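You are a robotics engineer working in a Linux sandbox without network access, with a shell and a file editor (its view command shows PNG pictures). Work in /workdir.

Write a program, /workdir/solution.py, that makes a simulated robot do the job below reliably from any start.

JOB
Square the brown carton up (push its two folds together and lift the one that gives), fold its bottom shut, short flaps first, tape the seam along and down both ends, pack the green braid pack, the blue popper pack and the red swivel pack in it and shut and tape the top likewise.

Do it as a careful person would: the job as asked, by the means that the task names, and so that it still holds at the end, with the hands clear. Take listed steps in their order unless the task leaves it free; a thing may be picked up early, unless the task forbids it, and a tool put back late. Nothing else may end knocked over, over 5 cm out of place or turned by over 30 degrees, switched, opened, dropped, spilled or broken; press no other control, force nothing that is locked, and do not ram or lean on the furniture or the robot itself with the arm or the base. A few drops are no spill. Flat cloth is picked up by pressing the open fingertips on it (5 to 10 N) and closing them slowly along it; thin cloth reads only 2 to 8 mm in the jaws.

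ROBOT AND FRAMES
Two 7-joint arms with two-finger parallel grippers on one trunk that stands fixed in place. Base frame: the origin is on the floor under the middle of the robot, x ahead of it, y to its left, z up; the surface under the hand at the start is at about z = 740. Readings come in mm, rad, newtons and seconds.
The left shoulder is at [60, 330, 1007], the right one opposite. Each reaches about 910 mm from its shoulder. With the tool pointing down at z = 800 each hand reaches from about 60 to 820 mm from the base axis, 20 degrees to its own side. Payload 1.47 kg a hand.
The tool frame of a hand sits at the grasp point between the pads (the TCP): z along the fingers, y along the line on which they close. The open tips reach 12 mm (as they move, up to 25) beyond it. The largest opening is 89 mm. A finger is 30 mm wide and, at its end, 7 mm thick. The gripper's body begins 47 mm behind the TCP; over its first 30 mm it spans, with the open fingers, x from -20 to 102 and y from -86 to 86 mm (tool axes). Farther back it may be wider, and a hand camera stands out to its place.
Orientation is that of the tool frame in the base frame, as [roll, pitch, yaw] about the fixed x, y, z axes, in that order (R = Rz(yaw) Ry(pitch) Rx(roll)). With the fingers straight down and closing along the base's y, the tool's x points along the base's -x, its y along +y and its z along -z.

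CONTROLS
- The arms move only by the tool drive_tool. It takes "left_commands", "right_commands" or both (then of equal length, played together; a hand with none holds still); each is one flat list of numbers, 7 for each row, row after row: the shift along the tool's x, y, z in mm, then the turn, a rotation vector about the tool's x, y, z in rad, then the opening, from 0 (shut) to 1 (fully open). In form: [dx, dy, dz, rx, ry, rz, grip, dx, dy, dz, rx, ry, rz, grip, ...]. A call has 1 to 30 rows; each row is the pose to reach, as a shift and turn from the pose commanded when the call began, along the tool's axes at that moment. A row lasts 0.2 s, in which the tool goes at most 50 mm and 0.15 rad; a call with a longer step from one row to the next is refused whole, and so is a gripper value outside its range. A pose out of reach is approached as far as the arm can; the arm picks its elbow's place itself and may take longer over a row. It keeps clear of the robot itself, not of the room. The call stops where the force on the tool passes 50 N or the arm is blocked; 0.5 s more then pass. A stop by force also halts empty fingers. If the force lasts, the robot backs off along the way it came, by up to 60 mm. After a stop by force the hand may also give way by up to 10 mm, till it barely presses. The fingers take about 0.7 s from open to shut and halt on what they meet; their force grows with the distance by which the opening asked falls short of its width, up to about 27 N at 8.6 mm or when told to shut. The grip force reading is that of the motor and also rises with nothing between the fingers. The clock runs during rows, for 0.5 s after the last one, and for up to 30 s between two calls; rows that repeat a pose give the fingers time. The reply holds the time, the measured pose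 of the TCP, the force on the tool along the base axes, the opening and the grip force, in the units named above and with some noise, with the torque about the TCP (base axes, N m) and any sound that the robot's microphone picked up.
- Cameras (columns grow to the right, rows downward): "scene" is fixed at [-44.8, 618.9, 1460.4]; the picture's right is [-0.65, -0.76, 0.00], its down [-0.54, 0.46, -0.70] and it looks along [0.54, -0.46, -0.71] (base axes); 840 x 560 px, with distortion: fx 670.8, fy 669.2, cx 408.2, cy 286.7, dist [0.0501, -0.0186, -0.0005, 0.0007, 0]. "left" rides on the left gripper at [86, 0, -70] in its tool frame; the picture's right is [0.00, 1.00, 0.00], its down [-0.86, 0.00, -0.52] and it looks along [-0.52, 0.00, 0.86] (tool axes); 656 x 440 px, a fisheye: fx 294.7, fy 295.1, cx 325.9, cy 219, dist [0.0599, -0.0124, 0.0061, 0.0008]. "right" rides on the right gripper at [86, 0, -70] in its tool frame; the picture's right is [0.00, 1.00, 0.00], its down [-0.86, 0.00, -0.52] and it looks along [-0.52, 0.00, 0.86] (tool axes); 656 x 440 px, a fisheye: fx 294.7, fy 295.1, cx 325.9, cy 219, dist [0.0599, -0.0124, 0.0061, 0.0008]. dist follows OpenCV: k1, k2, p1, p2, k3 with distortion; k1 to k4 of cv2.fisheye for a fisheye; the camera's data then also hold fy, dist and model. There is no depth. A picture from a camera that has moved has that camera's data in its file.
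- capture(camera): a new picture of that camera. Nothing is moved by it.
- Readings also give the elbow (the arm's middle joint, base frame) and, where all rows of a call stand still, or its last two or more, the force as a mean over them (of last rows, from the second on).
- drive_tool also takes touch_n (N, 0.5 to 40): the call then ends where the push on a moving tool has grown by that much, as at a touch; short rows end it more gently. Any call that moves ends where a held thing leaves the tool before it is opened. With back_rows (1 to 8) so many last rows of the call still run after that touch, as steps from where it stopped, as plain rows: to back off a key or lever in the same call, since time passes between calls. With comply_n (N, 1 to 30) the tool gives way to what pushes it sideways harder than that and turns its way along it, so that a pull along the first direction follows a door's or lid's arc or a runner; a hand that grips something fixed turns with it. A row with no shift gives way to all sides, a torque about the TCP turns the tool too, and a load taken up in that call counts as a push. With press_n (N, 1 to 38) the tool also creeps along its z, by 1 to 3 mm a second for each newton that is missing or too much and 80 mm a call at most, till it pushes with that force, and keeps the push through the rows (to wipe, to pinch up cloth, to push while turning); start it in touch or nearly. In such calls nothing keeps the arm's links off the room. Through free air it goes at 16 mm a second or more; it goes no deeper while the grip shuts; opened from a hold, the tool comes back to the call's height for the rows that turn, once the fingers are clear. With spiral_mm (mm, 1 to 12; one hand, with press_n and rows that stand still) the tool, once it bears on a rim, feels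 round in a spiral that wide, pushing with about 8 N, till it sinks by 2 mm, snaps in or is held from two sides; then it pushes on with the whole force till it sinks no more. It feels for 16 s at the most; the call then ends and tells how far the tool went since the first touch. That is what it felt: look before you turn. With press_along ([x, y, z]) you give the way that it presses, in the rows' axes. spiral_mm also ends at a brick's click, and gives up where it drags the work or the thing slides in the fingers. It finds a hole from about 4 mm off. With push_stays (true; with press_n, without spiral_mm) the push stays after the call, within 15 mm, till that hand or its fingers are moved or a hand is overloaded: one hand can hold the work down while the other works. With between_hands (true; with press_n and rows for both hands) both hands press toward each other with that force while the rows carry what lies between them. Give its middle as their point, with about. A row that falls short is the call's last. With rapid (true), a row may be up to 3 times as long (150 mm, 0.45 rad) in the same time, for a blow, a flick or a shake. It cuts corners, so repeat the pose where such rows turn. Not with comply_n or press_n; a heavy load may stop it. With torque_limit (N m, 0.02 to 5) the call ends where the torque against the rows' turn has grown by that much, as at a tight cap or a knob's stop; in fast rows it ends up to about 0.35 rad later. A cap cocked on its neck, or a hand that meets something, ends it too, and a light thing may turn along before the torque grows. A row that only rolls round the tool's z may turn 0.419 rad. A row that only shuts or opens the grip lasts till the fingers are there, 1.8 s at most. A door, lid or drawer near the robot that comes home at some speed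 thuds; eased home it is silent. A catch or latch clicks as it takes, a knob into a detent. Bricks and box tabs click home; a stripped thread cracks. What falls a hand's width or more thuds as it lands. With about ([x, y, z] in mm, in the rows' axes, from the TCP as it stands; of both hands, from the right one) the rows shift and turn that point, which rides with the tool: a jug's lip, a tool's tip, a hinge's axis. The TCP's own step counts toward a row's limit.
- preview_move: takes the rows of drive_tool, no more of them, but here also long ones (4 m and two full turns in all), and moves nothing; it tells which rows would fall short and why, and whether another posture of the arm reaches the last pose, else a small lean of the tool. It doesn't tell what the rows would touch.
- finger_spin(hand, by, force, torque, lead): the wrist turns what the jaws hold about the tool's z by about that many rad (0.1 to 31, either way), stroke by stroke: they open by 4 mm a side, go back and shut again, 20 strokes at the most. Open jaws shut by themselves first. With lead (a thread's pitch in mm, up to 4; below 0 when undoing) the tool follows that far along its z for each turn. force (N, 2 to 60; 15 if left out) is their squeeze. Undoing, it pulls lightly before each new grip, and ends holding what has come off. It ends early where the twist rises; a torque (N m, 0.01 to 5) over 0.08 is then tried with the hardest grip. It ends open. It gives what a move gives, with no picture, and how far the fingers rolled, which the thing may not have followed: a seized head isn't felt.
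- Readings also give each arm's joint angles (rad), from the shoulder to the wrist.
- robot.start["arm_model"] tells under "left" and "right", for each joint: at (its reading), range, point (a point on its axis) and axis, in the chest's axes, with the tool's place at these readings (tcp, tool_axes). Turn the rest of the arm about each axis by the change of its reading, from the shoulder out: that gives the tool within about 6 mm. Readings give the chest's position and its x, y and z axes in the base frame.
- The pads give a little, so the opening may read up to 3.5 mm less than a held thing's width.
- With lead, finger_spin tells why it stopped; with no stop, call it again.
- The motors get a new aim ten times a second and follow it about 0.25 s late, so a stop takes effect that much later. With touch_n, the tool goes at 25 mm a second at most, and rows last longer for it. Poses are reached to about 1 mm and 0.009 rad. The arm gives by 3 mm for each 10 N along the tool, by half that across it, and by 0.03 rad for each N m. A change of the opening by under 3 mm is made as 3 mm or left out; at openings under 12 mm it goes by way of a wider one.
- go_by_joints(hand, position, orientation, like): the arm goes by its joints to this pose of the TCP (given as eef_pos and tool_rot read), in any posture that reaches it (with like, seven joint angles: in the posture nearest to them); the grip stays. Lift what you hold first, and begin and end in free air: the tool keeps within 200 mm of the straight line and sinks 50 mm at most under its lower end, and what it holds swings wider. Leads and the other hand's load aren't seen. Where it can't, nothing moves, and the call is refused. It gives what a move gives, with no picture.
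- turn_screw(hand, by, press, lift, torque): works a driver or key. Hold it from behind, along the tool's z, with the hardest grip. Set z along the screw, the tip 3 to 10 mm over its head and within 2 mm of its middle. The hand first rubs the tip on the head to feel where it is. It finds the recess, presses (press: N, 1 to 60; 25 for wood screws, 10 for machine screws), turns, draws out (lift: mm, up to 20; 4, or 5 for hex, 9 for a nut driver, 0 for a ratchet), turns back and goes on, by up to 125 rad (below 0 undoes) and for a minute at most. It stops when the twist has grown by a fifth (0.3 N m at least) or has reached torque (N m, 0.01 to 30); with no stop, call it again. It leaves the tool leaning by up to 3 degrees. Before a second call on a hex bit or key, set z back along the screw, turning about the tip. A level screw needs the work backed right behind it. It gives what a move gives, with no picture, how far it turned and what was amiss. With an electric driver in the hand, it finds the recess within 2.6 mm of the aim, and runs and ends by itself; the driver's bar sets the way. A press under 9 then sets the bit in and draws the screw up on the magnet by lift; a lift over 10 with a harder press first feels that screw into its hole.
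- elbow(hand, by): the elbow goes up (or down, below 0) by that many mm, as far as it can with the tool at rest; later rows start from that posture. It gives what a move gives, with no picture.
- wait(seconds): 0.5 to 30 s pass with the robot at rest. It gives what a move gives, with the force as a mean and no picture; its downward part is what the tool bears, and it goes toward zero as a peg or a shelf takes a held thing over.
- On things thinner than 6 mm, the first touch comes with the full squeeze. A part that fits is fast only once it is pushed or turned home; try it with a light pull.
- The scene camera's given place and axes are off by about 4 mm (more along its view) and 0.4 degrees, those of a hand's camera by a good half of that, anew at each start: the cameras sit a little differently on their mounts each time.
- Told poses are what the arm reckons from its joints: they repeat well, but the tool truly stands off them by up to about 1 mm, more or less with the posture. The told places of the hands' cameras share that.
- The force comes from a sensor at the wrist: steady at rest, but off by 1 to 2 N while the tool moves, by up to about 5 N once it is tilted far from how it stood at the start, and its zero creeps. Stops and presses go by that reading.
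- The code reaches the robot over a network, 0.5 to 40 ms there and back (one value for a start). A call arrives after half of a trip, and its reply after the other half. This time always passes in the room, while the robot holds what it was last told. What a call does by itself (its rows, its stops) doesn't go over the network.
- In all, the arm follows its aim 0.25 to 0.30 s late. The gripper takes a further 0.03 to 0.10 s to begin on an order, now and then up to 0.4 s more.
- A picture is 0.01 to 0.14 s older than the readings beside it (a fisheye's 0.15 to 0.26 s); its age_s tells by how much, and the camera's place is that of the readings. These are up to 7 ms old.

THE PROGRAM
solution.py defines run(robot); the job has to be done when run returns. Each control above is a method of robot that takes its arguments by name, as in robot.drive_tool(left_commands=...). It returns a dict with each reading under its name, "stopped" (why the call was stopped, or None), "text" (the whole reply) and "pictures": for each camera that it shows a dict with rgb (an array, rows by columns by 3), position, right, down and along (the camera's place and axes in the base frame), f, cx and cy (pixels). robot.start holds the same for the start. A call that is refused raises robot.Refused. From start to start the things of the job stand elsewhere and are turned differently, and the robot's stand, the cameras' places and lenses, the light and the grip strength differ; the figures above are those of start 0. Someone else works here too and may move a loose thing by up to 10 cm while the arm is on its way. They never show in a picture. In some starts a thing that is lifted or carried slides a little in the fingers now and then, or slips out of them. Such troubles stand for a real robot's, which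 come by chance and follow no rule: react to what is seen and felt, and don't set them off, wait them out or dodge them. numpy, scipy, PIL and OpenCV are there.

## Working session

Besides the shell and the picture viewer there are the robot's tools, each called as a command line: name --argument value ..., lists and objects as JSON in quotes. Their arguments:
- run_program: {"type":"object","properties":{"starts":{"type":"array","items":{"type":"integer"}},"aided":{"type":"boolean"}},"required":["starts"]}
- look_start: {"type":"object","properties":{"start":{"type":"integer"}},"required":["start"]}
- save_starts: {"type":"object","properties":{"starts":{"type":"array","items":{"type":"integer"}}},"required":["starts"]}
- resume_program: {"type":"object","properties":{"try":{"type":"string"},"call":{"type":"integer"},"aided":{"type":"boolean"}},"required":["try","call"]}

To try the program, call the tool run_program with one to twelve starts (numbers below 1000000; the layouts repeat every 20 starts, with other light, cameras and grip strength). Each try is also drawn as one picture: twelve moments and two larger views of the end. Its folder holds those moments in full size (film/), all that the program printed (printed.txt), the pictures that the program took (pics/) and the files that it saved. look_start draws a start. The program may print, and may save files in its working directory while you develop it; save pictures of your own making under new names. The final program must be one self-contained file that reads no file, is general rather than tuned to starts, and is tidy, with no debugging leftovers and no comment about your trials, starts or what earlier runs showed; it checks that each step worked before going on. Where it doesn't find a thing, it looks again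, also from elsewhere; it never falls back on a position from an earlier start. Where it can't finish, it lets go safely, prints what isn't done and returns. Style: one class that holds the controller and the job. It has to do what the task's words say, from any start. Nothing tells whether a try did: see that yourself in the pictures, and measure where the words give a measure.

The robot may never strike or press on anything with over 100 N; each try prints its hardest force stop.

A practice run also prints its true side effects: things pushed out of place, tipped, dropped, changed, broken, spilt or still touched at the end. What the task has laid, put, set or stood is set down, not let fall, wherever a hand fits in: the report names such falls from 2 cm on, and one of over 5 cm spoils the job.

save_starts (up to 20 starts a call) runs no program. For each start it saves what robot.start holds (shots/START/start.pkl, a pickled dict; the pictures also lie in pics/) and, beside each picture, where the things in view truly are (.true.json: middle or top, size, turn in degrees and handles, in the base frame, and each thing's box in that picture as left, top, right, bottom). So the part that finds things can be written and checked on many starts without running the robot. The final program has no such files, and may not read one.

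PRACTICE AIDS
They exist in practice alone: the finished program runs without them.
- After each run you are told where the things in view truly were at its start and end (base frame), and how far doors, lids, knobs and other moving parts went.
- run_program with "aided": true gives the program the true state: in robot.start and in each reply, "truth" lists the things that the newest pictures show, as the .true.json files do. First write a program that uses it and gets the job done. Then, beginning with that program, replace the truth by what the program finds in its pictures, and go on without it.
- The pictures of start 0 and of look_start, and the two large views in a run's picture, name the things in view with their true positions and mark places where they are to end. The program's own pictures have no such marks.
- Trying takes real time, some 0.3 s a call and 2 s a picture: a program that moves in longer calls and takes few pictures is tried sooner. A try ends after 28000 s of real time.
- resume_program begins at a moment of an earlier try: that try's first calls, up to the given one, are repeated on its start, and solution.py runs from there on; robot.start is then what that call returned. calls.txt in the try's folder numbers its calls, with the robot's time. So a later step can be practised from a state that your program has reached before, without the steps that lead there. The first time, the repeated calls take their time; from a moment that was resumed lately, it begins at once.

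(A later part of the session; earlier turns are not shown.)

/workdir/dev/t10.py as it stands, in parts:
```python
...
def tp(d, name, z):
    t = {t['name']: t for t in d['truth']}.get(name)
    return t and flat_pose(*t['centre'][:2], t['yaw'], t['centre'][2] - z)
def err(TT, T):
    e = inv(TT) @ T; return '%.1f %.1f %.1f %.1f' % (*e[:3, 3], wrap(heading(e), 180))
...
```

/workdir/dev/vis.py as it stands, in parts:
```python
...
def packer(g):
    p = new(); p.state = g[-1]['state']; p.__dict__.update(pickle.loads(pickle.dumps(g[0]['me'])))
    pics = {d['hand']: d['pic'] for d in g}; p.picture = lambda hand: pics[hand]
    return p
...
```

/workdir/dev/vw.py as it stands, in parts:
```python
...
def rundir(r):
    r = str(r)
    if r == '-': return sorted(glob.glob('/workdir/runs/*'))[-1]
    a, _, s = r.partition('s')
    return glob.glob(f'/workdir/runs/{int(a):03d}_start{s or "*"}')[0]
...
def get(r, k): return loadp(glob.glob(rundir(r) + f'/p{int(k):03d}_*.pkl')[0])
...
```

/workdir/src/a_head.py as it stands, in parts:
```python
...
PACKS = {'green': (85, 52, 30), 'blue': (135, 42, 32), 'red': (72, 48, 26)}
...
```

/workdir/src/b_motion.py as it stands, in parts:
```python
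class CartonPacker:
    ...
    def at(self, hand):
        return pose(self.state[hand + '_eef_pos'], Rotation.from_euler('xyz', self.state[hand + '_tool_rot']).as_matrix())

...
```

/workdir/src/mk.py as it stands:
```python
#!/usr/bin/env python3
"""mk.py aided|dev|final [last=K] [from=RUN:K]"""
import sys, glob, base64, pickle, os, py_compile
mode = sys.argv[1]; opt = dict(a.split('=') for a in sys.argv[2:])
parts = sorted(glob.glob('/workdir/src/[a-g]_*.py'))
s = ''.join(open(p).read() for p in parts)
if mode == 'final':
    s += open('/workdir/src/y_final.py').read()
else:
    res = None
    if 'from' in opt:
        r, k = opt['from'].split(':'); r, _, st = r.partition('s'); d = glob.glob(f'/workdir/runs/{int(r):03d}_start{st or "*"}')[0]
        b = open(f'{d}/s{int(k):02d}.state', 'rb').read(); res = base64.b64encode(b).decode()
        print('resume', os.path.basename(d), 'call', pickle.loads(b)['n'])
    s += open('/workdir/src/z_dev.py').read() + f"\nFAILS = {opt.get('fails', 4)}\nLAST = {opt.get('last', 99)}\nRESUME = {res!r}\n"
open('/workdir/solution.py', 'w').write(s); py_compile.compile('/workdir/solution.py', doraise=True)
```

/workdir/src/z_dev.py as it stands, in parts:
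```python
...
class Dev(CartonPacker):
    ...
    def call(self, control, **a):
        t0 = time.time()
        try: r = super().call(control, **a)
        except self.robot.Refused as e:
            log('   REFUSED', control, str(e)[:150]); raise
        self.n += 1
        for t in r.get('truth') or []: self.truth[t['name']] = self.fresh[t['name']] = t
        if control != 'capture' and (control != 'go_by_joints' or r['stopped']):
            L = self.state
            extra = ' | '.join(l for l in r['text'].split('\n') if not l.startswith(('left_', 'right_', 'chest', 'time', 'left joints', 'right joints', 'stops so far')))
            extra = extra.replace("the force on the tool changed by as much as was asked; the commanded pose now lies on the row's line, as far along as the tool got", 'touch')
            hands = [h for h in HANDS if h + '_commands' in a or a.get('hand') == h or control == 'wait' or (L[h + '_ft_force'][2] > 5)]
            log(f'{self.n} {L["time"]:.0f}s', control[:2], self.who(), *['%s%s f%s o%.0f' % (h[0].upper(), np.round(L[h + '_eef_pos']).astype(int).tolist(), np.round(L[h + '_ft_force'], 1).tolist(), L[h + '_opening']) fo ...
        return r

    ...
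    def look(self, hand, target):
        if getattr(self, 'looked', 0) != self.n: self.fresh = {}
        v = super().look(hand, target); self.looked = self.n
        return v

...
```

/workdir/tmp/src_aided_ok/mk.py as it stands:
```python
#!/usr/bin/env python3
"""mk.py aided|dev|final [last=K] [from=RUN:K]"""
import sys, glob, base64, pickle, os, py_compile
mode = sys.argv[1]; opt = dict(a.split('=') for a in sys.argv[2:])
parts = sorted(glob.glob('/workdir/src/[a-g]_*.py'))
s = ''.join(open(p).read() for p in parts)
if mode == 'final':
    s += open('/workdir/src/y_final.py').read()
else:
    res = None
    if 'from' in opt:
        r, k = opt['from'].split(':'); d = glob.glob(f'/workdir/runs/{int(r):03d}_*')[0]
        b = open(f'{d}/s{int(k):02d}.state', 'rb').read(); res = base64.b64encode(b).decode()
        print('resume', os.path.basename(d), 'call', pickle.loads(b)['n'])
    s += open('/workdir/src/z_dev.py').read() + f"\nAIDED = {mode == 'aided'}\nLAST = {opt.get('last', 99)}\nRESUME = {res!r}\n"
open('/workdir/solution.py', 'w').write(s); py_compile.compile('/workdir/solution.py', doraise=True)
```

View /workdir/tmp/a.png

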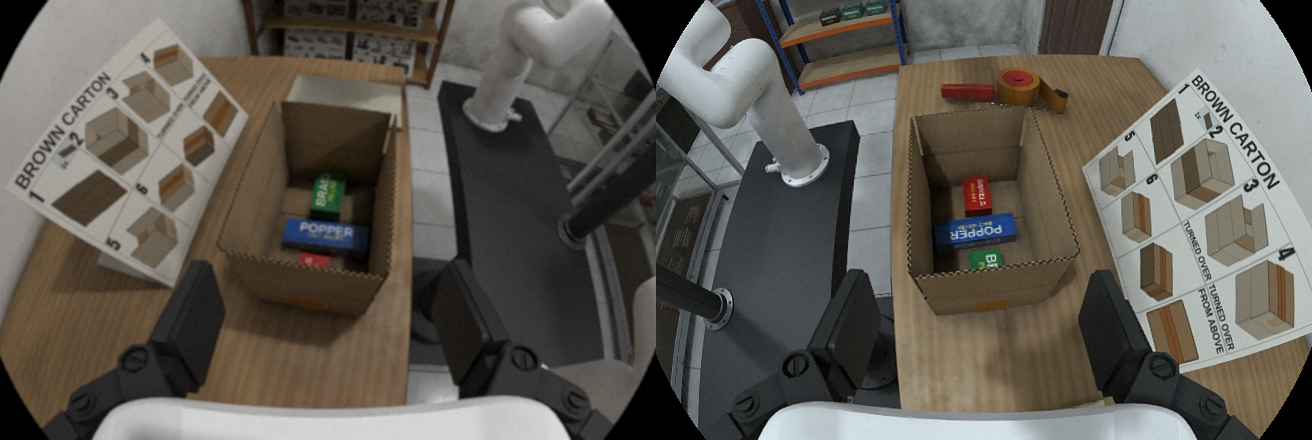

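```bash
cd /workdir/dev; cat > t13.py <<'EOF'
from t10 import *
import sys
NAMES = {'green': 'green braid pack', 'blue': 'blue popper pack', 'red': 'red swivel pack'}
for a in sys.argv[1:]:
    run, ks = a.split(':'); ds = [vw.get(run, k) for k in ks.split(',')]; views = []
    mount = vw.get(run, 12)['me']['mount']
    for d in ds:
        p = packer([d]); p.mount = mount; views.append(p.look(d['hand'], np.array([520, p.at(d['hand'])[1, 3], 740.])))
    allt = dict(truth=[t for d in ds for t in d['truth']]); t0 = time.time()
    (p.find_things if p.spot is None else p.find_again)(views)
    print(a, '%.0fs' % (time.time() - t0), 'board', err(tp(allt, 'order board', 7), p.board), '| gun', err(tp(allt, 'red tape gun', 0), p.gun), *['| %s %s %s' % (c, p.size[c][2], err(tp(allt, NAMES[c], PACKS[c][2] / 2), T)) for c, T in p.packs.items()])
EOF
export OMP_NUM_THREADS=1; (python3 t13.py 40s0:3,4,7,8 40s10:3,4,7,8 40s11:3,4,7,8 40s0:56,57,58,59 > ../tmp/r1.txt 2>&1 & python3 t13.py 40s12:3,4,7,8 37s3:3,4,7,8 37s14:3,4,7,8 40s0:62,63,64,65 > ../tmp/r2.txt 2>&1; wait); cat ../tmp/r[12].txt; cd ../src; sed -i 's/^            extra = extra.replace("the force/            extra = __import__("re").sub("hardest press of base, trunk or arm so far: (\\\\d+) N", r"h\\1", extra)\n&/' z_dev.py; grep -n "hardest" z_dev.py; ./mk.py dev fails=4
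```

```text
Traceback (most recent call last):
ValueError: not enough values to unpack (expected 2, got 0)

During handling of the above exception, another exception occurred:

Traceback (most recent call last):
  File "/workdir/dev/t13.py", line 11, in <module>
    print(a, '%.0fs' % (time.time() - t0), 'board', err(tp(allt, 'order board', 7), p.board), '| gun', err(tp(allt, 'red tape gun', 0), p.gun), *['| %s %s %s' % (c, p.size[c][2], err(tp(allt, NAMES[c], PACKS[c][2] / 2), T)) for c, T in p.packs.items()])
                                                    ~~~^^^^^^^^^^^^^^^^^^^^^^^^^^^^^^^^^^^^^
  File "/workdir/dev/t10.py", line 6, in err
    e = inv(TT) @ T; return '%.1f %.1f %.1f %.1f' % (*e[:3, 3], wrap(heading(e), 180))
        ~~~^^^^
numpy.linalg.LinAlgError: 0-dimensional array given. Array must be at least two-dimensional
40s12:3,4,7,8 7s board 0.7 1.0 0.0 -0.6 | gun 1.5 -2.8 0.0 0.1 | green 30 1.6 2.1 0.0 0.0 | blue 32 1.8 1.7 0.0 -0.5 | red 26 2.0 1.2 0.0 0.1
37s3:3,4,7,8 7s board -0.3 0.6 0.0 -0.2 | gun 0.4 -2.1 0.0 -0.3 | green 30 -1.3 2.1 0.0 0.5 | blue 32 -1.1 0.5 0.0 -0.1 | red 26 -1.0 1.1 0.0 -0.1
Traceback (most recent call last):
ValueError: not enough values to unpack (expected 2, got 0)

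During handling of the above exception, another exception occurred:

Traceback (most recent call last):
  File "/workdir/dev/t13.py", line 11, in <module>
    print(a, '%.0fs' % (time.time() - t0), 'board', err(tp(allt, 'order board', 7), p.board), '| gun', err(tp(allt, 'red tape gun', 0), p.gun), *['| %s %s %s' % (c, p.size[c][2], err(tp(allt, NAMES[c], PACKS[c][2] / 2), T)) for c, T in p.packs.items()])
                                                    ~~~^^^^^^^^^^^^^^^^^^^^^^^^^^^^^^^^^^^^^
  File "/workdir/dev/t10.py", line 6, in err
    e = inv(TT) @ T; return '%.1f %.1f %.1f %.1f' % (*e[:3, 3], wrap(heading(e), 180))
        ~~~^^^^
numpy.linalg.LinAlgError: 0-dimensional array given. Array must be at least two-dimensional
32:            extra = __import__("re").sub("hardest press of base, trunk or arm so far: (\\d+) N", r"h\1", extra)
```

```bash
cd /workdir/dev; sed -i "s/^    e = inv(TT) @ T; return/    if TT is None: return '(%.0f %.0f %.0f)' % (*T[:2, 3], heading(T))\n&/" t10.py
export OMP_NUM_THREADS=1; (python3 t13.py 40s0:3,4,7,8 40s10:3,4,7,8 40s11:3,4,7,8 40s0:56,57,58,59 > ../tmp/r1.txt 2>&1 & python3 t13.py 37s14:3,4,7,8 40s0:62,63,64,65 > ../tmp/r2.txt 2>&1; wait); cat ../tmp/r[12].txt | tail -n 12 | cut -c1-200
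```

```text
40s0:3,4,7,8 6s board (515 -112 -14) | gun 1.3 -2.6 0.0 0.6 | green 30 -0.8 1.2 0.0 -1.5 | blue 32 0.0 1.1 0.0 -0.6 | red 26 -0.7 0.6 0.0 -0.9
40s10:3,4,7,8 6s board 3.4 0.7 0.0 0.3 | gun 2.5 -2.8 0.0 0.5 | green 30 2.8 1.6 0.0 -0.6 | blue 32 2.1 0.8 0.0 -0.8 | red 26 2.0 0.5 0.0 -1.0
40s11:3,4,7,8 6s board (603 -110 -8) | gun 0.7 -1.6 0.0 0.2 | green 30 -0.2 0.6 0.0 0.5 | blue 32 1.5 0.9 0.0 0.9 | red 26 1.4 1.0 0.0 1.4
40s0:56,57,58,59 8s board -1.0 -0.8 0.0 -1.5 | gun 0.5 -2.6 0.0 0.3 | green 30 -1.3 0.4 0.0 0.1 | blue 32 -1.0 1.7 0.0 -0.7 | red 26 -1.1 0.3 0.0 -0.8
37s14:3,4,7,8 6s board (598 -197 -8) | gun 3.6 -0.8 0.0 -0.1 | green 30 0.9 2.6 0.0 1.8 | blue 32 1.9 1.9 0.0 0.0 | red 26 0.4 0.7 0.0 0.8
40s0:62,63,64,65 11s board 120.8 -298.2 0.0 -76.2 | gun 0.7 -2.2 0.0 0.1 | green 30 1.0 6.3 -14.0 -1.0 | blue 32 -0.2 5.1 -14.0 -0.4 | red 26 -0.1 1.7 -14.0 -0.9
```

run_program --starts '[0,12,14,15,7,18]' --aided true

```text
start 0: the program ran to its end; ended at 1174 s after 730 calls; force stops 0; side effects: none; picture: runs/041_start0/film.png
truly, at the start (base frame, mm): brown carton middle [486.0, 350.0, 742.0], turned -105.0 degrees; green braid pack middle [538.0, -26.0, 769.0], turned -14.0 degrees; brown carton inside top [443.0, 361.0, 828.0], turned -105.0 degrees; blue popper pack middle [516.0, -113.0, 770.0], turned -14.0 degrees; red swivel pack middle [494.0, -200.0, 767.0], turned -14.0 degrees; brown carton left bottom flap middle [409.0, 407.0, 749.0], turned to 0.0 degrees (shut 90.0, open 0.0); brown carton front bottom flap middle [395.0, 374.0, 742.0], turned to 0.0 degrees (shut 90.0, open 0.0); order board middle [516.0, -113.0, 747.0], turned -14.0 degrees; brown carton left wall middle [495.0, 383.0, 749.0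], turned to 2.0 degrees (shut 90.0, open 0.0); brown carton back top flap middle [532.0, 161.0, 752.0], turned to 0.0 degrees (shut 90.0, open 0.0); brown carton back wall middle [441.0, 186.0, 752.0], turned to 178.0 degrees (shut 90.0, open 0.0); brown carton back bottom flap middle [351.0, 211.0, 752.0], turned to 0.0 degrees (shut 90.0, open 0.0); brown carton right bottom flap middle [345.0, 176.0, 745.0], turned to -0.0 degrees (shut 90.0, open 0.0); brown carton left top flap middle [582.0, 360.0, 749.0], turned to 0.0 degrees (shut 90.0, open 0.0); brown carton front top flap middle [576.0, 325.0, 742.0], turned to 0.0 degrees (shut 90.0, open 0.0); carton leaflet middle [757.0, 180.0, 873.0], turned -89.0 degrees
truly, at the end (base frame, mm): brown carton middle [518.0, 169.0, 792.0], turned -120.0 degrees; brown carton right top flap middle [403.0, 143.0, 839.0], turned to 90.0 degrees (shut 90.0, open 0.0); brown carton left top flap middle [481.0, 279.0, 839.0], turned to 90.0 degrees (shut 90.0, open 0.0); brown carton right wall middle [382.0, 105.0, 792.0], turned to 89.1 degrees (shut 90.0, open 0.0); brown carton left wall middle [502.0, 317.0, 792.0], turned to 89.1 degrees (shut 90.0, open 0.0); brown carton back top flap middle [404.0, 231.0, 843.0], turned to 90.2 degrees (shut 90.0, open 0.0); brown carton front top flap middle [481.0, 190.0, 843.0], turned to 90.3 degrees (shut 90.0, open 0.0); brown carton back wall middle [366.0, 253.0, 792.0], turned to 90.9 degrees (shut 90.0, open 0.0); red tape gun middle [496.0, 597.0, 769.0], turned 15.0 degrees; order board middle [516.0, -113.0, 747.0], turned -14.0 degrees; carton leaflet middle [757.0, 180.0, 873.0], turned -89.0 degrees
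truly, parts that move: brown carton left bottom flap turns from 90 (shut) to 0 (open) degrees: 0 at the start, 0 to 122.5 on the way, 89.7 at the end; brown carton front bottom flap turns from 90 (shut) to 0 (open) degrees: 0 at the start, -3.1 to 90.3 on the way, 90 at the end; brown carton left wall turns from 90 (shut) to 0 (open) degrees: 2 at the start, 2 to 134.9 on the way, 89.1 at the end; brown carton back top flap turns from 90 (shut) to 0 (open) degrees: 0 at the start, -2.7 to 90.3 on the way, 90.2 at the end; brown carton back wall turns from 90 (shut) to 0 (open) degrees: 178 at the start, 45.1 to 178 on the way, 90.9 at the end; brown carton back bottom flap turns from 90 (shut) to 0 (open) degrees: 0 at the start, 0 to 90.3 on the way, 90 at the end; brown carton right bottom flap turns from 90 (shut) to 0 (open) degrees: -0 at the start, -0 to 121.8 on the way, 89.7 at the end; brown carton left top flap turns from 90 (shut) to 0 (open) degrees: 0 at the start, 0 to 122.2 on the way, 90 at the end
FAILED standing it upright call 342 a move was stopped: stopped in row 4 (right hand): the arm was blocked (arm near the robot
done

start 12: the program ran to its end; ended at 1232 s after 750 calls; force stops 0; side effects: none; picture: runs/041_start12/film.png
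truly, at the start (base frame, mm): brown carton middle [417.0, 215.0, 742.0], turned -94.0 degrees; green braid pack middle [507.0, -273.0, 769.0], turned -114.0 degrees; brown carton inside top [372.0, 218.0, 828.0], turned -94.0 degrees; blue popper pack middle [425.0, -236.0, 770.0], turned -114.0 degrees; red swivel pack middle [343.0, -199.0, 767.0], turned -114.0 degrees; brown carton left wall middle [419.0, 250.0, 749.0], turned to 2.0 degrees (shut 90.0, open 0.0); brown carton left bottom flap middle [329.0, 256.0, 749.0], turned to 0.0 degrees (shut 90.0, open 0.0); brown carton left top flap middle [509.0, 245.0, 749.0], turned to 0.0 degrees (shut 90.0, open 0.0); brown carton front bottom flap middle [323.0, 222.0, 742.0], turned to 0.0 degrees (shut 90.0, open 0.0); brown carton front top flap middle [510.0, 209.0, 742.0], turned to 0.0 degrees (shut 90.0, open 0.0); brown carton back wall middle [406.0, 46.0, 752.0], turned to 178.0 degrees (shut 90.0, open 0.0); brown carton back bottom flap middle [312.0, 52.0, 752.0], turned to 0.0 degrees (shut 90.0, open 0.0); brown carton back top flap middle [499.0, 40.0, 752.0], turned to 0.0 degrees (shut 90.0, open 0.0); order board middle [425.0, -236.0, 747.0], turned -114.0 degrees; carton leaflet middle [705.0, 150.0, 873.0], turned -90.0 degrees; brown carton right bottom flap middle [314.0, 17.0, 745.0], turned to -0.0 degrees (shut 90.0, open 0.0)
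truly, at the end (base frame, mm): brown carton middle [466.0, 56.0, 792.0], turned -119.0 degrees; red tape gun middle [425.0, 500.0, 769.0], turned 10.0 degrees; brown carton right top flap middle [352.0, 29.0, 839.0], turned to 90.0 degrees (shut 90.0, open 0.0); brown carton right wall middle [331.0, -9.0, 792.0], turned to 89.8 degrees (shut 90.0, open 0.0); brown carton back top flap middle [352.0, 119.0, 843.0], turned to 90.1 degrees (shut 90.0, open 0.0); brown carton front top flap middle [429.0, 76.0, 843.0], turned to 90.3 degrees (shut 90.0, open 0.0); brown carton back wall middle [314.0, 139.0, 792.0], turned to 90.2 degrees (shut 90.0, open 0.0); brown carton left wall middle [449.0, 204.0, 792.0], turned to 89.8 degrees (shut 90.0, open 0.0); brown carton left top flap middle [428.0, 166.0, 839.0], turned to 90.0 degrees (shut 90.0, open 0.0); order board middle [425.0, -236.0, 747.0], turned -114.0 degrees
truly, parts that move: brown carton left wall turns from 90 (shut) to 0 (open) degrees: 2 at the start, 2 to 133.8 on the way, 89.8 at the end; brown carton left bottom flap turns from 90 (shut) to 0 (open) degrees: 0 at the start, 0 to 124.4 on the way, 89.7 at the end; brown carton left top flap turns from 90 (shut) to 0 (open) degrees: 0 at the start, 0 to 123.1 on the way, 90 at the end; brown carton front bottom flap turns from 90 (shut) to 0 (open) degrees: 0 at the start, -2.3 to 90.3 on the way, 90 at the end; brown carton front top flap turns from 90 (shut) to 0 (open) degrees: 0 at the start, -1.4 to 90.3 on the way, 90.3 at the end; brown carton back wall turns from 90 (shut) to 0 (open) degrees: 178 at the start, 46.2 to 178 on the way, 90.2 at the end; brown carton back bottom flap turns from 90 (shut) to 0 (open) degrees: 0 at the start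, 0 to 90.3 on the way, 90 at the end; brown carton back top flap turns from 90 (shut) to 0 (open) degrees: 0 at the start, -1.2 to 90.3 on the way, 90.1 at the end
done

start 14: the program ran to its end; ended at 1009 s after 629 calls; force stops 0; side effects: none; picture: runs/041_start14/film.png
truly, at the start (base frame, mm): brown carton middle [615.0, 285.0, 742.0], turned -90.0 degrees; green braid pack middle [609.0, -109.0, 769.0], turned -8.0 degrees; brown carton inside top [570.0, 285.0, 828.0], turned -90.0 degrees; blue popper pack middle [597.0, -198.0, 770.0], turned -8.0 degrees; red swivel pack middle [585.0, -287.0, 767.0], turned -8.0 degrees; brown carton front bottom flap middle [521.0, 285.0, 742.0], turned to 0.0 degrees (shut 90.0, open 0.0); brown carton left bottom flap middle [525.0, 320.0, 749.0], turned to 0.0 degrees (shut 90.0, open 0.0); brown carton back bottom flap middle [521.0, 115.0, 752.0], turned to 0.0 degrees (shut 90.0, open 0.0); brown carton left wall middle [615.0, 320.0, 749.0], turned to 2.0 degrees (shut 90.0, open 0.0); brown carton right bottom flap middle [525.0, 80.0, 745.0], turned to -0.0 degrees (shut 90.0, open 0.0); brown carton back wall middle [615.0, 115.0, 752.0], turned to 178.0 degrees (shut 90.0, open 0.0); order board middle [597.0, -198.0, 747.0], turned -8.0 degrees; brown carton left top flap middle [705.0, 320.0, 749.0], turned to 0.0 degrees (shut 90.0, open 0.0); brown carton front top flap middle [709.0, 285.0, 742.0], turned to 0.0 degrees (shut 90.0, open 0.0); brown carton back top flap middle [709.0, 115.0, 752.0], turned to 0.0 degrees (shut 90.0, open 0.0); red tape gun middle [625.0, 550.0, 769.0], turned 10.0 degrees
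truly, at the end (base frame, mm): brown carton middle [623.0, 79.0, 792.0], turned -120.0 degrees; green braid pack middle [510.0, 56.0, 762.0], turned 60.0 degrees; blue popper pack middle [550.0, 134.0, 760.0], turned -28.0 degrees; red swivel pack middle [589.0, 189.0, 760.0], turned -120.0 degrees; brown carton back top flap middle [501.0, 149.0, 871.0], turned to 50.5 degrees (shut 90.0, open 0.0); brown carton left top flap middle [586.0, 190.0, 841.0], turned to 87.5 degrees (shut 90.0, open 0.0); brown carton front top flap middle [593.0, 96.0, 870.0], turned to 52.1 degrees (shut 90.0, open 0.0); brown carton right top flap middle [508.0, 54.0, 841.0], turned to 87.4 degrees (shut 90.0, open 0.0); brown carton back wall middle [472.0, 165.0, 792.0], turned to 90.1 degrees (shut 90.0, open 0.0); brown carton right wall middle [487.0, 16.0, 792.0], turned to 89.9 degrees (shut 90.0, open 0.0); brown carton left wall middle [608.0, 228.0, 792.0], turned to 89.9 degrees (shut 90.0, open 0.0)
truly, parts that move: brown carton front bottom flap turns from 90 (shut) to 0 (open) degrees: 0 at the start, -2.6 to 90.3 on the way, 90 at the end; brown carton left bottom flap turns from 90 (shut) to 0 (open) degrees: 0 at the start, 0 to 124 on the way, 89.7 at the end; brown carton back bottom flap turns from 90 (shut) to 0 (open) degrees: 0 at the start, 0 to 90.3 on the way, 90 at the end; brown carton left wall turns from 90 (shut) to 0 (open) degrees: 2 at the start, 2 to 135 on the way, 89.9 at the end; brown carton right bottom flap turns from 90 (shut) to 0 (open) degrees: -0 at the start, -0.1 to 121.4 on the way, 89.7 at the end; brown carton back wall turns from 90 (shut) to 0 (open) degrees: 178 at the start, 45 to 178 on the way, 90.1 at the end; brown carton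 left top flap turns from 90 (shut) to 0 (open) degrees: 0 at the start, 0 to 121.9 on the way, 87.5 at the end; brown carton front top flap turns from 90 (shut) to 0 (open) degrees: 0 at the start, -1.4 to 90.3 on the way, 52.1 at the end
FAILED taping the top call 569 a move was stopped: stopped in row 12 (left hand): the held thing left the tool; the comma
FAILED taping the top call 592 the tape gun is not found
FAILED taping the top call 609 the tape gun is not found
FAILED taping the top call 626 the tape gun is not found
GAVE UP taping the top

start 15: the program ran to its end; ended at 1398 s after 928 calls; force stops 0; side effects: none; picture: runs/041_start15/film.png
truly, at the start (base frame, mm): brown carton middle [486.0, 145.0, 742.0], turned -90.0 degrees; green braid pack middle [510.0, -227.0, 769.0], turned 8.0 degrees; brown carton inside top [442.0, 145.0, 828.0], turned -90.0 degrees; blue popper pack middle [522.0, -316.0, 770.0], turned 8.0 degrees; red swivel pack middle [534.0, -405.0, 767.0], turned 8.0 degrees; order board middle [522.0, -316.0, 747.0], turned 8.0 degrees; brown carton front bottom flap middle [393.0, 146.0, 742.0], turned to 0.0 degrees (shut 90.0, open 0.0); brown carton left bottom flap middle [396.0, 181.0, 749.0], turned to 0.0 degrees (shut 90.0, open 0.0); brown carton back bottom flap middle [393.0, -24.0, 752.0], turned to 0.0 degrees (shut 90.0, open 0.0); brown carton left wall middle [486.0, 181.0, 749.0], turned to 2.0 degrees (shut 90.0, open 0.0); brown carton back wall middle [486.0, -24.0, 752.0], turned to 178.0 degrees (shut 90.0, open 0.0); brown carton right wall middle [486.0, -60.0, 745.0], turned to 2.0 degrees (shut 90.0, open 0.0); brown carton right bottom flap middle [396.0, -60.0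, 745.0], turned to -0.0 degrees (shut 90.0, open 0.0); brown carton right top flap middle [576.0, -60.0, 745.0], turned to -0.0 degrees (shut 90.0, open 0.0); brown carton back top flap middle [580.0, -24.0, 752.0], turned to 0.0 degrees (shut 90.0, open 0.0); brown carton left top flap middle [576.0, 181.0, 749.0], turned to 0.0 degrees (shut 90.0, open 0.0)
truly, at the end (base frame, mm): brown carton middle [524.0, 36.0, 792.0], turned -119.0 degrees; red tape gun middle [524.0, 395.0, 769.0], turned 17.0 degrees; brown carton right top flap middle [410.0, 10.0, 839.0], turned to 90.0 degrees (shut 90.0, open 0.0); brown carton left wall middle [508.0, 185.0, 792.0], turned to 89.9 degrees (shut 90.0, open 0.0); brown carton left top flap middle [487.0, 147.0, 839.0], turned to 90.0 degrees (shut 90.0, open 0.0); brown carton right wall middle [389.0, -27.0, 792.0], turned to 89.9 degrees (shut 90.0, open 0.0); brown carton back top flap middle [410.0, 100.0, 843.0], turned to 90.1 degrees (shut 90.0, open 0.0); brown carton front top flap middle [486.0, 58.0, 843.0], turned to 90.3 degrees (shut 90.0, open 0.0); brown carton back wall middle [373.0, 121.0, 792.0], turned to 90.1 degrees (shut 90.0, open 0.0); order board middle [522.0, -316.0, 747.0], turned 8.0 degrees; carton leaflet middle [783.0, 39.0, 873.0], turned -89.0 degrees
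truly, parts that move: brown carton front bottom flap turns from 90 (shut) to 0 (open) degrees: 0 at the start, -3 to 90.3 on the way, 90 at the end; brown carton left bottom flap turns from 90 (shut) to 0 (open) degrees: 0 at the start, 0 to 123.8 on the way, 89.7 at the end; brown carton back bottom flap turns from 90 (shut) to 0 (open) degrees: 0 at the start, 0 to 90.3 on the way, 90 at the end; brown carton left wall turns from 90 (shut) to 0 (open) degrees: 2 at the start, 2 to 134.8 on the way, 89.9 at the end; brown carton back wall turns from 90 (shut) to 0 (open) degrees: 178 at the start, 45.2 to 178 on the way, 90.1 at the end; brown carton right wall turns from 90 (shut) to 0 (open) degrees: 2 at the start, 2 to 91 on the way, 89.9 at the end; brown carton right bottom flap turns from 90 (shut) to 0 (open) degrees: -0 at the start, -0 to 123.9 on the way, 89.7 at the end; brown carton right top flap turns from 90 (shut) to 0 (open) degrees: -0 at the start, -0 to 122.2 on the way, 90 at the end
moved blue 33
FAILED packing the blue pack call 555 a thing is not where it was seen
moved red 21
moved red 21
moved red 21
moved red 23
FAILED packing the red pack call 623 a thing is not where it was seen
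done

start 7: the program ran to its end; ended at 1239 s after 789 calls; force stops 0; side effects: none; picture: runs/041_start7/film.png
truly, at the start (base frame, mm): green braid pack middle [631.0, -211.0, 769.0], turned -106.0 degrees; brown carton inside top [387.0, 239.0, 828.0], turned -91.0 degrees; blue popper pack middle [545.0, -187.0, 770.0], turned -106.0 degrees; red swivel pack middle [458.0, -162.0, 767.0], turned -106.0 degrees; brown carton left wall middle [432.0, 274.0, 749.0], turned to 2.0 degrees (shut 90.0, open 0.0); brown carton left bottom flap middle [342.0, 275.0, 749.0], turned to 0.0 degrees (shut 90.0, open 0.0); brown carton left top flap middle [522.0, 273.0, 749.0], turned to 0.0 degrees (shut 90.0, open 0.0); brown carton front bottom flap middle [337.0, 240.0, 742.0], turned to 0.0 degrees (shut 90.0, open 0.0); brown carton back wall middle [429.0, 69.0, 752.0], turned to 178.0 degrees (shut 90.0, open 0.0); brown carton front top flap middle [525.0, 238.0, 742.0], turned to 0.0 degrees (shut 90.0, open 0.0); brown carton back bottom flap middle [335.0, 70.0, 752.0], turned to 0.0 degrees (shut 90.0, open 0.0); brown carton back top flap middle [523.0, 68.0, 752.0], turned to 0.0 degrees (shut 90.0, open 0.0); red tape gun middle [465.0, 526.0, 769.0], turned 17.0 degrees; order board middle [545.0, -187.0, 747.0], turned -106.0 degrees; carton leaflet middle [762.0, 218.0, 873.0], turned -93.0 degrees
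truly, at the end (base frame, mm): brown carton middle [486.0, 60.0, 792.0], turned -120.0 degrees; red tape gun middle [465.0, 526.0, 769.0], turned 16.0 degrees; brown carton right top flap middle [371.0, 35.0, 839.0], turned to 90.0 degrees (shut 90.0, open 0.0); brown carton right wall middle [349.0, -2.0, 792.0], turned to 89.9 degrees (shut 90.0, open 0.0); brown carton back top flap middle [373.0, 125.0, 843.0], turned to 90.2 degrees (shut 90.0, open 0.0); brown carton front top flap middle [448.0, 81.0, 843.0], turned to 90.3 degrees (shut 90.0, open 0.0); brown carton back wall middle [335.0, 146.0, 792.0], turned to 90.1 degrees (shut 90.0, open 0.0); brown carton left wall middle [472.0, 208.0, 792.0], turned to 89.9 degrees (shut 90.0, open 0.0); brown carton left top flap middle [450.0, 171.0, 839.0], turned to 90.0 degrees (shut 90.0, open 0.0); order board middle [545.0, -187.0, 747.0], turned -106.0 degrees; carton leaflet middle [762.0, 218.0, 873.0], turned -93.0 degrees
truly, parts that move: brown carton left wall turns from 90 (shut) to 0 (open) degrees: 2 at the start, 2 to 134.7 on the way, 89.9 at the end; brown carton left bottom flap turns from 90 (shut) to 0 (open) degrees: 0 at the start, 0 to 123.5 on the way, 89.7 at the end; brown carton left top flap turns from 90 (shut) to 0 (open) degrees: 0 at the start, 0 to 122.8 on the way, 90 at the end; brown carton front bottom flap turns from 90 (shut) to 0 (open) degrees: 0 at the start, -2.7 to 90.3 on the way, 90 at the end; brown carton back wall turns from 90 (shut) to 0 (open) degrees: 178 at the start, 45.3 to 178 on the way, 90.1 at the end; brown carton front top flap turns from 90 (shut) to 0 (open) degrees: 0 at the start, -1.4 to 90.3 on the way, 90.3 at the end; brown carton back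 bottom flap turns from 90 (shut) to 0 (open) degrees: 0 at the start, 0 to 90.3 on the way, 90 at the end; brown carton back top flap turns from 90 (shut) to 0 (open) degrees: 0 at the start, -2.4 to 90.3 on the way, 90.2 at the end
FAILED taping the bottom call 272 the carton is not found
FAILED taping the top call 642 the carton is not found
done

start 18: the program ran to its end; ended at 1184 s after 740 calls; force stops 0; side effects: none; picture: runs/041_start18/film.png
truly, at the start (base frame, mm): green braid pack middle [534.0, -170.0, 769.0], turned -105.0 degrees; brown carton inside top [370.0, 285.0, 828.0], turned -90.0 degrees; blue popper pack middle [447.0, -148.0, 770.0], turned -105.0 degrees; red swivel pack middle [360.0, -125.0, 767.0], turned -105.0 degrees; order board middle [447.0, -148.0, 747.0], turned -105.0 degrees; brown carton left wall middle [415.0, 320.0, 749.0], turned to 2.0 degrees (shut 90.0, open 0.0); brown carton left bottom flap middle [325.0, 320.0, 749.0], turned to 0.0 degrees (shut 90.0, open 0.0); brown carton front bottom flap middle [321.0, 285.0, 742.0], turned to 0.0 degrees (shut 90.0, open 0.0); brown carton right top flap middle [505.0, 80.0, 745.0], turned to -0.0 degrees (shut 90.0, open 0.0); brown carton left top flap middle [505.0, 320.0, 749.0], turned to 0.0 degrees (shut 90.0, open 0.0); brown carton right wall middle [415.0, 80.0, 745.0], turned to 2.0 degrees (shut 90.0, open 0.0); brown carton back wall middle [415.0, 115.0, 752.0], turned to 178.0 degrees (shut 90.0, open 0.0); brown carton front top flap middle [509.0, 285.0, 742.0], turned to 0.0 degrees (shut 90.0, open 0.0); brown carton back bottom flap middle [321.0, 115.0, 752.0], turned to 0.0 degrees (shut 90.0, open 0.0); brown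 carton back top flap middle [509.0, 115.0, 752.0], turned to 0.0 degrees (shut 90.0, open 0.0); brown carton right bottom flap middle [325.0, 80.0, 745.0], turned to -0.0 degrees (shut 90.0, open 0.0)
truly, at the end (base frame, mm): brown carton middle [472.0, 95.0, 792.0], turned -120.0 degrees; red tape gun middle [426.0, 548.0, 769.0], turned 9.0 degrees; brown carton right top flap middle [357.0, 69.0, 839.0], turned to 90.0 degrees (shut 90.0, open 0.0); brown carton right wall middle [336.0, 32.0, 792.0], turned to 89.9 degrees (shut 90.0, open 0.0); brown carton back top flap middle [358.0, 159.0, 843.0], turned to 90.2 degrees (shut 90.0, open 0.0); brown carton front top flap middle [434.0, 116.0, 843.0], turned to 90.3 degrees (shut 90.0, open 0.0); brown carton back wall middle [321.0, 180.0, 792.0], turned to 90.1 degrees (shut 90.0, open 0.0); brown carton left wall middle [456.0, 244.0, 792.0], turned to 89.9 degrees (shut 90.0, open 0.0); brown carton left top flap middle [435.0, 206.0, 839.0], turned to 90.0 degrees (shut 90.0, open 0.0); order board middle [447.0, -148.0, 747.0], turned -105.0 degrees
truly, parts that move: brown carton left wall turns from 90 (shut) to 0 (open) degrees: 2 at the start, 2 to 134.9 on the way, 89.9 at the end; brown carton left bottom flap turns from 90 (shut) to 0 (open) degrees: 0 at the start, 0 to 123.4 on the way, 89.7 at the end; brown carton front bottom flap turns from 90 (shut) to 0 (open) degrees: 0 at the start, -3.1 to 90.3 on the way, 90 at the end; brown carton right top flap turns from 90 (shut) to 0 (open) degrees: -0 at the start, -0 to 122.7 on the way, 90 at the end; brown carton left top flap turns from 90 (shut) to 0 (open) degrees: 0 at the start, 0 to 121.8 on the way, 90 at the end; brown carton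 right wall turns from 90 (shut) to 0 (open) degrees: 2 at the start, 2 to 134.9 on the way, 89.9 at the end; brown carton back wall turns from 90 (shut) to 0 (open) degrees: 178 at the start, 45.1 to 178 on the way, 90.1 at the end; brown carton front top flap turns from 90 (shut) to 0 (open) degrees: 0 at the start, -1.5 to 90.3 on the way, 90.3 at the end
done
```

```bash
cd /workdir; dev/sm 41 | head -n 70
```

```text
#### 041_start0
   SWINGFAIL left [-58, -64, 32, 136, 36, 71, 1]
   COST 3.4 right [-19, -35, 69, 142, 75, 23, 92]
   tape [-0.02, -0.01, -0.01] False
   tape [0.71, 0.73, 0.73] True
   tape [0.67, 0.72, 0.65, 0.71, 0.63, 0.69, 0.61, 0.72, 0.59, 0.74, 0.52, 0.7] True
FAILED standing it upright a move was stopped: stopped in row 4 (right hand): the arm was blocked (arm near the robot's body); the commanded pose is now the measured one
   COST 2.2 right [-32, -38, 63, 141, 85, 47, 59]
   seek board 0 [514, -131, 740] -14 sup 0.113 VISBAD err 2.6 -18.3 0.0 -0.1
   seek board 0 [518, -94, 740] -14 sup 0.112 VISBAD err -2.7 19.3 0.0 -0.3
   tape [-0.01, -0.0, 0.0] False
   tape [0.72, 0.73, 0.74] True
   COST 2.2 left [53, -46, -58, 128, 116, -43, -141]
   tape [0.67, 0.71, 0.68, 0.71, 0.67, 0.7, 0.65, 0.72, 0.63, 0.72, 0.63, 0.66] True
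#### 041_start12
   MOVED box [-9. -1.] 1
   tape [-0.02, -0.01, -0.01] False
   tape [0.77, 0.77, 0.77] True
   SWINGFAIL left [57, -27, -35, 106, 93, 6, 92]
   SWINGFAIL left [57, -27, -35, 106, 93, 6, 92]
   COST 2.1 left [-42, -34, 33, 105, -124, -69, -36]
   tape [0.69, 0.73, 0.67, 0.73, 0.66, 0.73, 0.65, 0.73, 0.64, 0.74, 0.39, 0.67] True
   seek carton 0 [389, 95, 740] -28 sup 0.176 VISBAD err 1.7 -4.8 0.0 0.6
   box [389, 95] -28.4 w90 [90, 90, 90, 90] sup 0.176 VISBAD err 1.7 -4.8 0.0 0.6 
   COST 2.4 left [-63, -48, 29, 155, 62, 88, 24]
   MOVED box [5. 3.] -2
   seek board 0 [443, -244, 740] 65 sup 0.112 VISBAD err 0.1 20.1 0.0 -0.8
   tape [-0.02, -0.01, -0.0] False
   tape [0.7, 0.71, 0.72] True
   SWINGFAIL left [30, -20, -15, 113, 102, 15, 83]
   SWINGFAIL left [30, -20, -15, 113, 102, 15, 83]
   tape [0.68, 0.71, 0.67, 0.71, 0.67, 0.72, 0.64, 0.73, 0.64, 0.75, 0.59, 0.61] True
#### 041_start14
   tape [-0.02, -0.01, -0.01] False
   tape [0.76, 0.76, 0.78] True
   tape [0.7, 0.73, 0.69, 0.72, 0.68, 0.74, 0.67, 0.73, 0.66, 0.75, 0.14, 0.63] True
   COST 4.7 right [-19, -41, 57, 149, 71, 26, 96]
   seek blue pack 0 [614, -200, 754] -8 sup 0.237 VISBAD err 17.4 0.3 0.0 -0.0
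   seek board 0 [598, -179, 740] -9 sup 0.103 VISBAD err -2.0 19.0 0.0 -0.8
   COST 3.5 left [-78, 15, 65, 136, 53, -8, -66]
FAILED taping the top a move was stopped: stopped in row 12 (left hand): the held thing left the tool; the commanded pose is now the measured one
   not found tape gun
FAILED taping the top the tape gun is not found
   not found tape gun
FAILED taping the top the tape gun is not found
   not found tape gun
FAILED taping the top the tape gun is not found
#### 041_start15
   tape [-0.02, -0.01, -0.01] False
   tape [0.77, 0.78, 0.8] True
   COST 3.1 left [-26, -42, 34, 118, 50, 63, 153]
   SWINGFAIL left [-56, -16, 36, 114, -75, 10, 149]
   tape [0.65, 0.71, 0.64, 0.73, 0.64, 0.74, 0.6, 0.75, 0.62, 0.79, 0.49, 0.62] True
   SWINGFAIL right [-3, -77, 59, 156, 54, 39, 110]
   COST 4.1 right [-35, -53, 40, 151, -111, -52, -102]
   MOVED blue 33
FAILED packing the blue pack a thing is not where it was seen
   seek red pack 0 [553, -411, 754] 9 sup 0.216 VISBAD err 17.9 -8.6 0.0 0.6
   MOVED red 21
   seek red pack 0 [534, -415, 754] 8 sup 0.223 VISBAD err -0.9 -10.0 0.0 -0.4
   MOVED red 21
   seek red pack 0 [554, -412, 754] 9 sup 0.225 VISBAD err 18.5 -9.8 0.0 0.6
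   MOVED red 21
   seek red pack 0 [534, -415, 754] 7 sup 0.215 VISBAD err -1.3 -10.2 0.0 -1.0
   MOVED red 23
FAILED packing the red pack a thing is not where it was seen
   tape [-0.02, -0.01, -0.0] False
   tape [0.76, 0.77, 0.78] True
   SWINGFAIL left [-80, -33, 60, 111, -45, -6, 5]
   tape [0.65, 0.71, 0.64, 0.72, 0.64, 0.73, 0.63, 0.76, 0.62, 0.78, 0.51, 0.62] True
```

```bash
cd /workdir/runs; grep -B14 -m1 "FAILED" 041_start14/log.txt | cut -c1-220; ls 041_start14 | tail -n 32 | tr '\n' ' '
```

```text
   watch [547, 122] -29.9 w90 [88, 88, 51, 51] sup 0.177 err -1.1 -0.6 0.0 0.1 
== 12 taping the top call 555
556 937s dr take_gun/set_grip:291 L[538, 324, 1061] f[0.1, -0.1, -1.0] o53  
   route left 0 2 [-91, 69, 100, 109, -8, 70, -76] [-77, 15, 64, 136, 55, -8, -67] 0.0s
561 941s dr travel/travel:338 L[577, 525, 902] f[0.1, 0.6, 0.2] o53  
   COST 3.5 left [-78, 15, 65, 136, 53, -8, -66]
   seek tape gun 0 [626, 550, 769] 9 sup 0.355 err 0.9 -1.4 0.0 -0.5
563 944s dr take_gun/grasp:373 L[577, 525, 807] f[-0.6, 0.4, 0.6] o53  
   seek tape gun 0 [626, 550, 769] 8 sup 0.320 err 0.9 -1.5 0.0 -0.7
565 946s dr take_gun/grasp:380 L[577, 525, 802] f[-0.1, 0.4, 0.2] o53  
566 948s dr take_gun/grasp:381 L[577, 525, 772] f[0.1, 0.5, 0.4] o53  
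567 949s dr grasp/set_grip:291 L[577, 525, 772] f[0.4, 0.8, 0.2] o22  
568 950s dr tape/take_gun:1169 L[576, 525, 801] f[-0.1, 0.5, -3.8] o22  
569 954s dr tape/take_gun:1170 L[577, 525, 1032] f[0.0, 0.4, 0.2] o0  heard: thud | stopped in row 12 (left hand): the held thing left the tool; the commanded pose is now the measured one
FAILED taping the top a move was stopped: stopped in row 12 (left hand): the held thing left the tool; the commanded pose is now the measured one
p082_left_watch.pkl p083_right_watch.pkl p084_left_find_gun.pkl p085_left_find_gun.pkl p086_right_survey.pkl p087_right_survey.pkl p088_left_survey.pkl p089_left_survey.pkl p090_right_survey.pkl p091_right_survey.pkl p092_left_survey.pkl p093_left_survey.pkl p094_right_survey.pkl p095_right_survey.pkl p096_left_survey.pkl p097_left_survey.pkl pics printed.txt s00.state s01.state s02.state s03.state s04.state s05.state s06.state s07.state s08.state s09.state s10.state s11.state s12.state solution.py 
```

```bash
cd /workdir/dev; python3 vw.py 2 41s14:85 87 88 89; grep -A3 "^56[6-9] " ../runs/041_start14/calls.txt | head -n 8 | cut -c1-200; python3 - <<'EOF'
import vw
for k in (87,88,89):
    d = vw.get('41s14', k); print([(t['name'], t['centre'], t.get('yaw'), t.get('tilt')) for t in d['truth'] if 'gun' in t['name']])
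EOF
```

```text
566 947.6 s drive_tool
567 949.0 s drive_tool
568 950.5 s drive_tool
569 953.6 s drive_tool
570 955.1 s wait
571 957.1 s drive_tool
572 958.2 s drive_tool
[('red tape gun', [520.0, 477.0, 767.0], 104.0, 176)]
[('red tape gun', [520.0, 477.0, 767.0], 104.0, 176)]
[]
```

View /workdir/tmp/a.png

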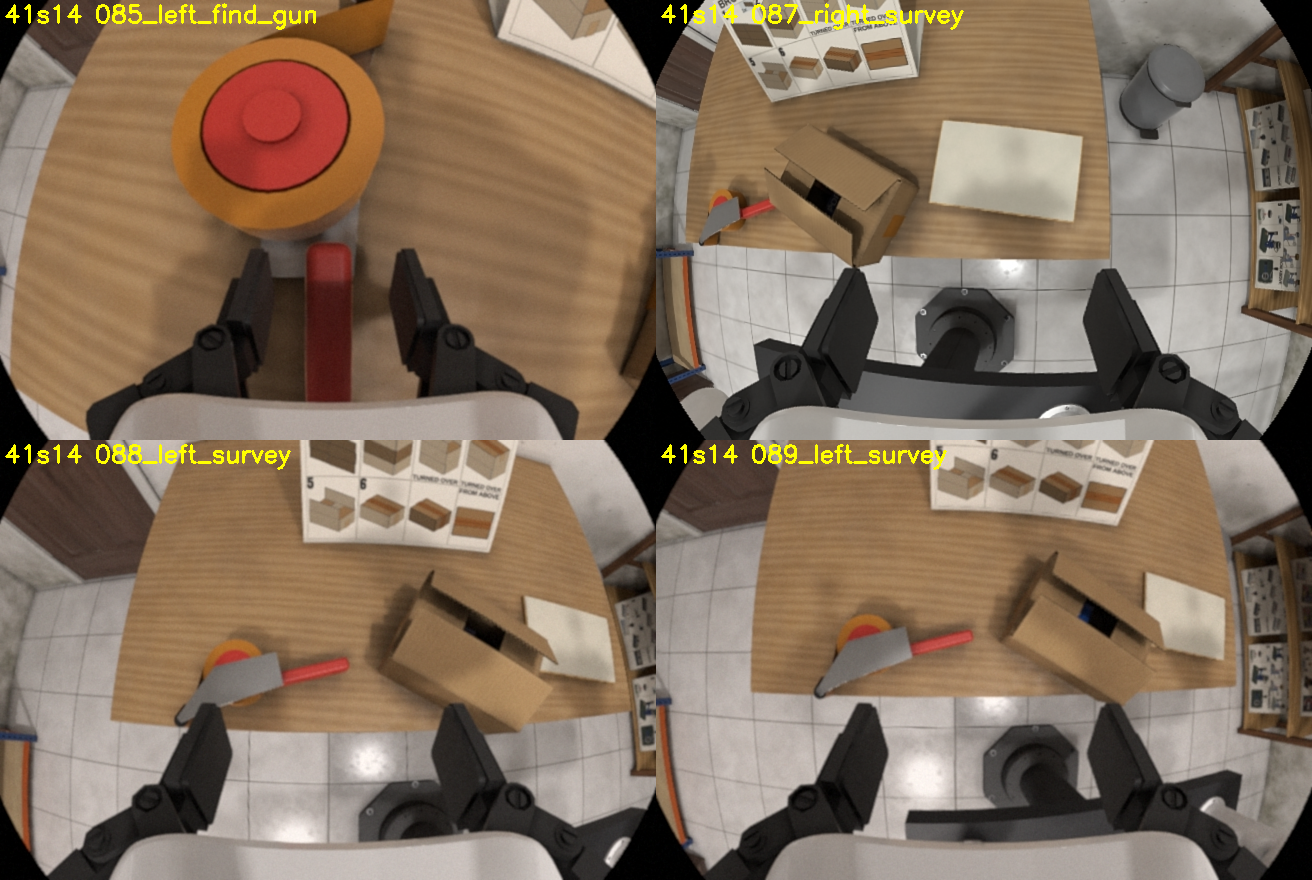

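```bash
cd /workdir/runs; grep -B5 -m1 "FAILED" 041_start0/log.txt | cut -c1-200; echo; grep -B5 "FAILED" 041_start7/log.txt | cut -c1-170; echo; grep -B30 -m1 "FAILED" 041_start15/log.txt | grep -v "seek board\|seek red" | cut -c1-150; /workdir/dev/sm 41 | tail -n +71 | grep -v "tape \[" | cut -c1-130; python3 - <<'EOF'
import sys; sys.path.insert(0,'/workdir/dev'); import vw, glob
for r, ns in (('41s7', (272, 642)), ('41s15', range(535, 625))):
    print([(d['name'][6:10], d['n']) for d in map(vw.loadp, sorted(glob.glob(vw.rundir(r)+'/p*.pkl'))) if d['n'] in ns and 'survey' not in d['name']])
EOF
```

```text
338 539s dr travel/travel:338 R[336, 17, 997] f[-0.4, -0.3, 0.3] o49  
   seek carton 0 [438, 208, 740] -29 sup 0.163 err -1.2 -4.0 0.0 -1.6
   box [438, 208] -28.6 w90 [90, 90, 90, 90] sup 0.163 err -1.2 -4.0 0.0 -1.6 
341 543s dr turn_to/carry:1010 L[514, 360, 882] f[-0.4, 0.3, 0.8] o49 R[352, 62, 883] f[-1.0, -0.4, 0.7] o49  
342 545s dr turn_to/carry:1012 L[510, 350, 883] f[-0.8, 0.3, 0.6] o49 R[357, 71, 883] f[-1.0, -0.3, 0.3] o49  stopped in row 4 (right hand): the arm was blocked (arm near the robot's body); the comman
FAILED standing it upright a move was stopped: stopped in row 4 (right hand): the arm was blocked (arm near the robot's body); the commanded pose is now the measured one

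263 432s dr tack/let_up:1220 R[375, 41, 977] f[-0.6, -0.3, 0.1] o57  
264 434s dr tack/let_up:1221 R[335, 1, 1087] f[-0.1, -0.1, -0.2] o57  
   route right 0 4 [31, -32, 14, 137, 20, 47, 156] [29, -47, -1, 150, -129, -26, 120] 0.0s
271 441s dr travel/travel:338 R[287, -55, 1090] f[-0.8, -0.1, -0.1] o89  
   not found carton
FAILED taping the bottom the carton is not found
--
638 1024s dr grasp/set_grip:291 L[481, 518, 773] f[-1.3, 1.0, 0.4] o22  
639 1026s dr tape/take_gun:1169 L[481, 518, 802] f[-1.3, 0.7, -3.9] o22  
640 1029s dr tape/take_gun:1170 L[481, 518, 1033] f[-1.3, 0.7, -3.9] o22  
   gun in hand [-0.7, -1.7, -4.4] 5.7 err [0.2, 1.1, -1.5] pitch 0.5 roller z -2.7
   not found carton
FAILED taping the top the carton is not found

536 798s dr free_pack/drag:411 R[513, -337, 811] f[-0.2, -3.7, 6.2] o18  
537 800s dr free_pack/drag:412 R[513, -334, 985] f[0.5, 0.4, -0.3] o18  
   seek blue pack 0 [515, -344, 754] 7 sup 0.291 err -0.2 0.6 0.0 -0.4
   room 17
539 804s dr look/set_grip:291 R[513, -334, 985] f[0.4, 0.4, -0.2] o55  
541 805s dr travel/travel:338 R[493, -347, 923] f[0.1, 0.4, 0.2] o55  
   seek blue pack 0 [515, -345, 754] 6 sup 0.358 err -0.2 0.0 0.0 -0.5
   room 17
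543 808s dr approach/look:1328 R[492, -347, 924] f[0.2, 0.2, 0.2] o55  
544 809s dr free_pack/set_grip:291 R[492, -347, 924] f[0.1, 0.3, 0.2] o18  
546 810s dr travel/travel:338 R[515, -345, 985] f[0.2, 0.3, -0.2] o18  
   seek blue pack 0 [514, -345, 754] 6 sup 0.256 err -0.8 0.4 0.0 -0.6
   room 17
548 814s dr free_pack/drag:408 R[514, -344, 825] f[0.6, 0.3, 0.3] o18  
549 816s dr drag/push:301 R[515, -344, 811] f[-0.2, 0.2, 0.2] o18  stopped in row 8 (right hand): touch
550 817s dr drag/push:308 R[515, -344, 811] f[-4.3, 0.4, 11.7] o18  
551 818s dr drag/push:308 R[515, -345, 811] f[-3.0, 0.6, 9.4] o18  
552 819s dr free_pack/drag:411 R[515, -338, 811] f[-1.3, -4.0, 8.3] o18  
553 821s dr free_pack/drag:412 R[512, -335, 984] f[-0.1, 0.1, -0.1] o18  
   seek blue pack 0 [515, -345, 754] 7 sup 0.259 err 0.2 0.3 0.0 -0.3
   room 17
555 825s dr look/set_grip:291 R[512, -335, 984] f[-0.2, 0.3, 0.0] o55  
FAILED packing the blue pack a thing is not where it was seen
#### 041_start18
   seek carton 0 [414, 170, 740] 1 sup 0.147 VISBAD err -2.3 -4.4 0.0 0.9
   box [414, 170] 0.9 w90  sup 0.147 VISBAD err -2.3 -4.4 0.0 0.9 
   MOVED box [-9. -1.] 0
   COST 2.3 left [-19, -51, 22, 126, 47, 69, 151]
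   MOVED box [6. 5.] -2
   COST 2.2 left [-25, -61, 28, 142, 59, 66, 141]
#### 041_start7
   MOVED box [-0. 15.] 0
   not found carton
FAILED taping the bottom the carton is not found
   COST 3.0 left [-15, -48, 25, 125, 46, 62, 154]
   seek board 0 [564, -189, 740] 74 sup 0.120 VISBAD err -3.7 18.6 0.0 -0.1
   not found carton
FAILED taping the top the carton is not found
[('44_r', 272), ('97_r', 642)]
[('073_', 538), ('074_', 542), ('075_', 547), ('076_', 554), ('081_', 577), ('082_', 578), ('083_', 582), ('084_', 584), ('085_', 592), ('086_', 593), ('087_', 609), ('088_', 610), ('089_', 614), ('090_', 617), ('091_', 620), ('092_', 623)]
```

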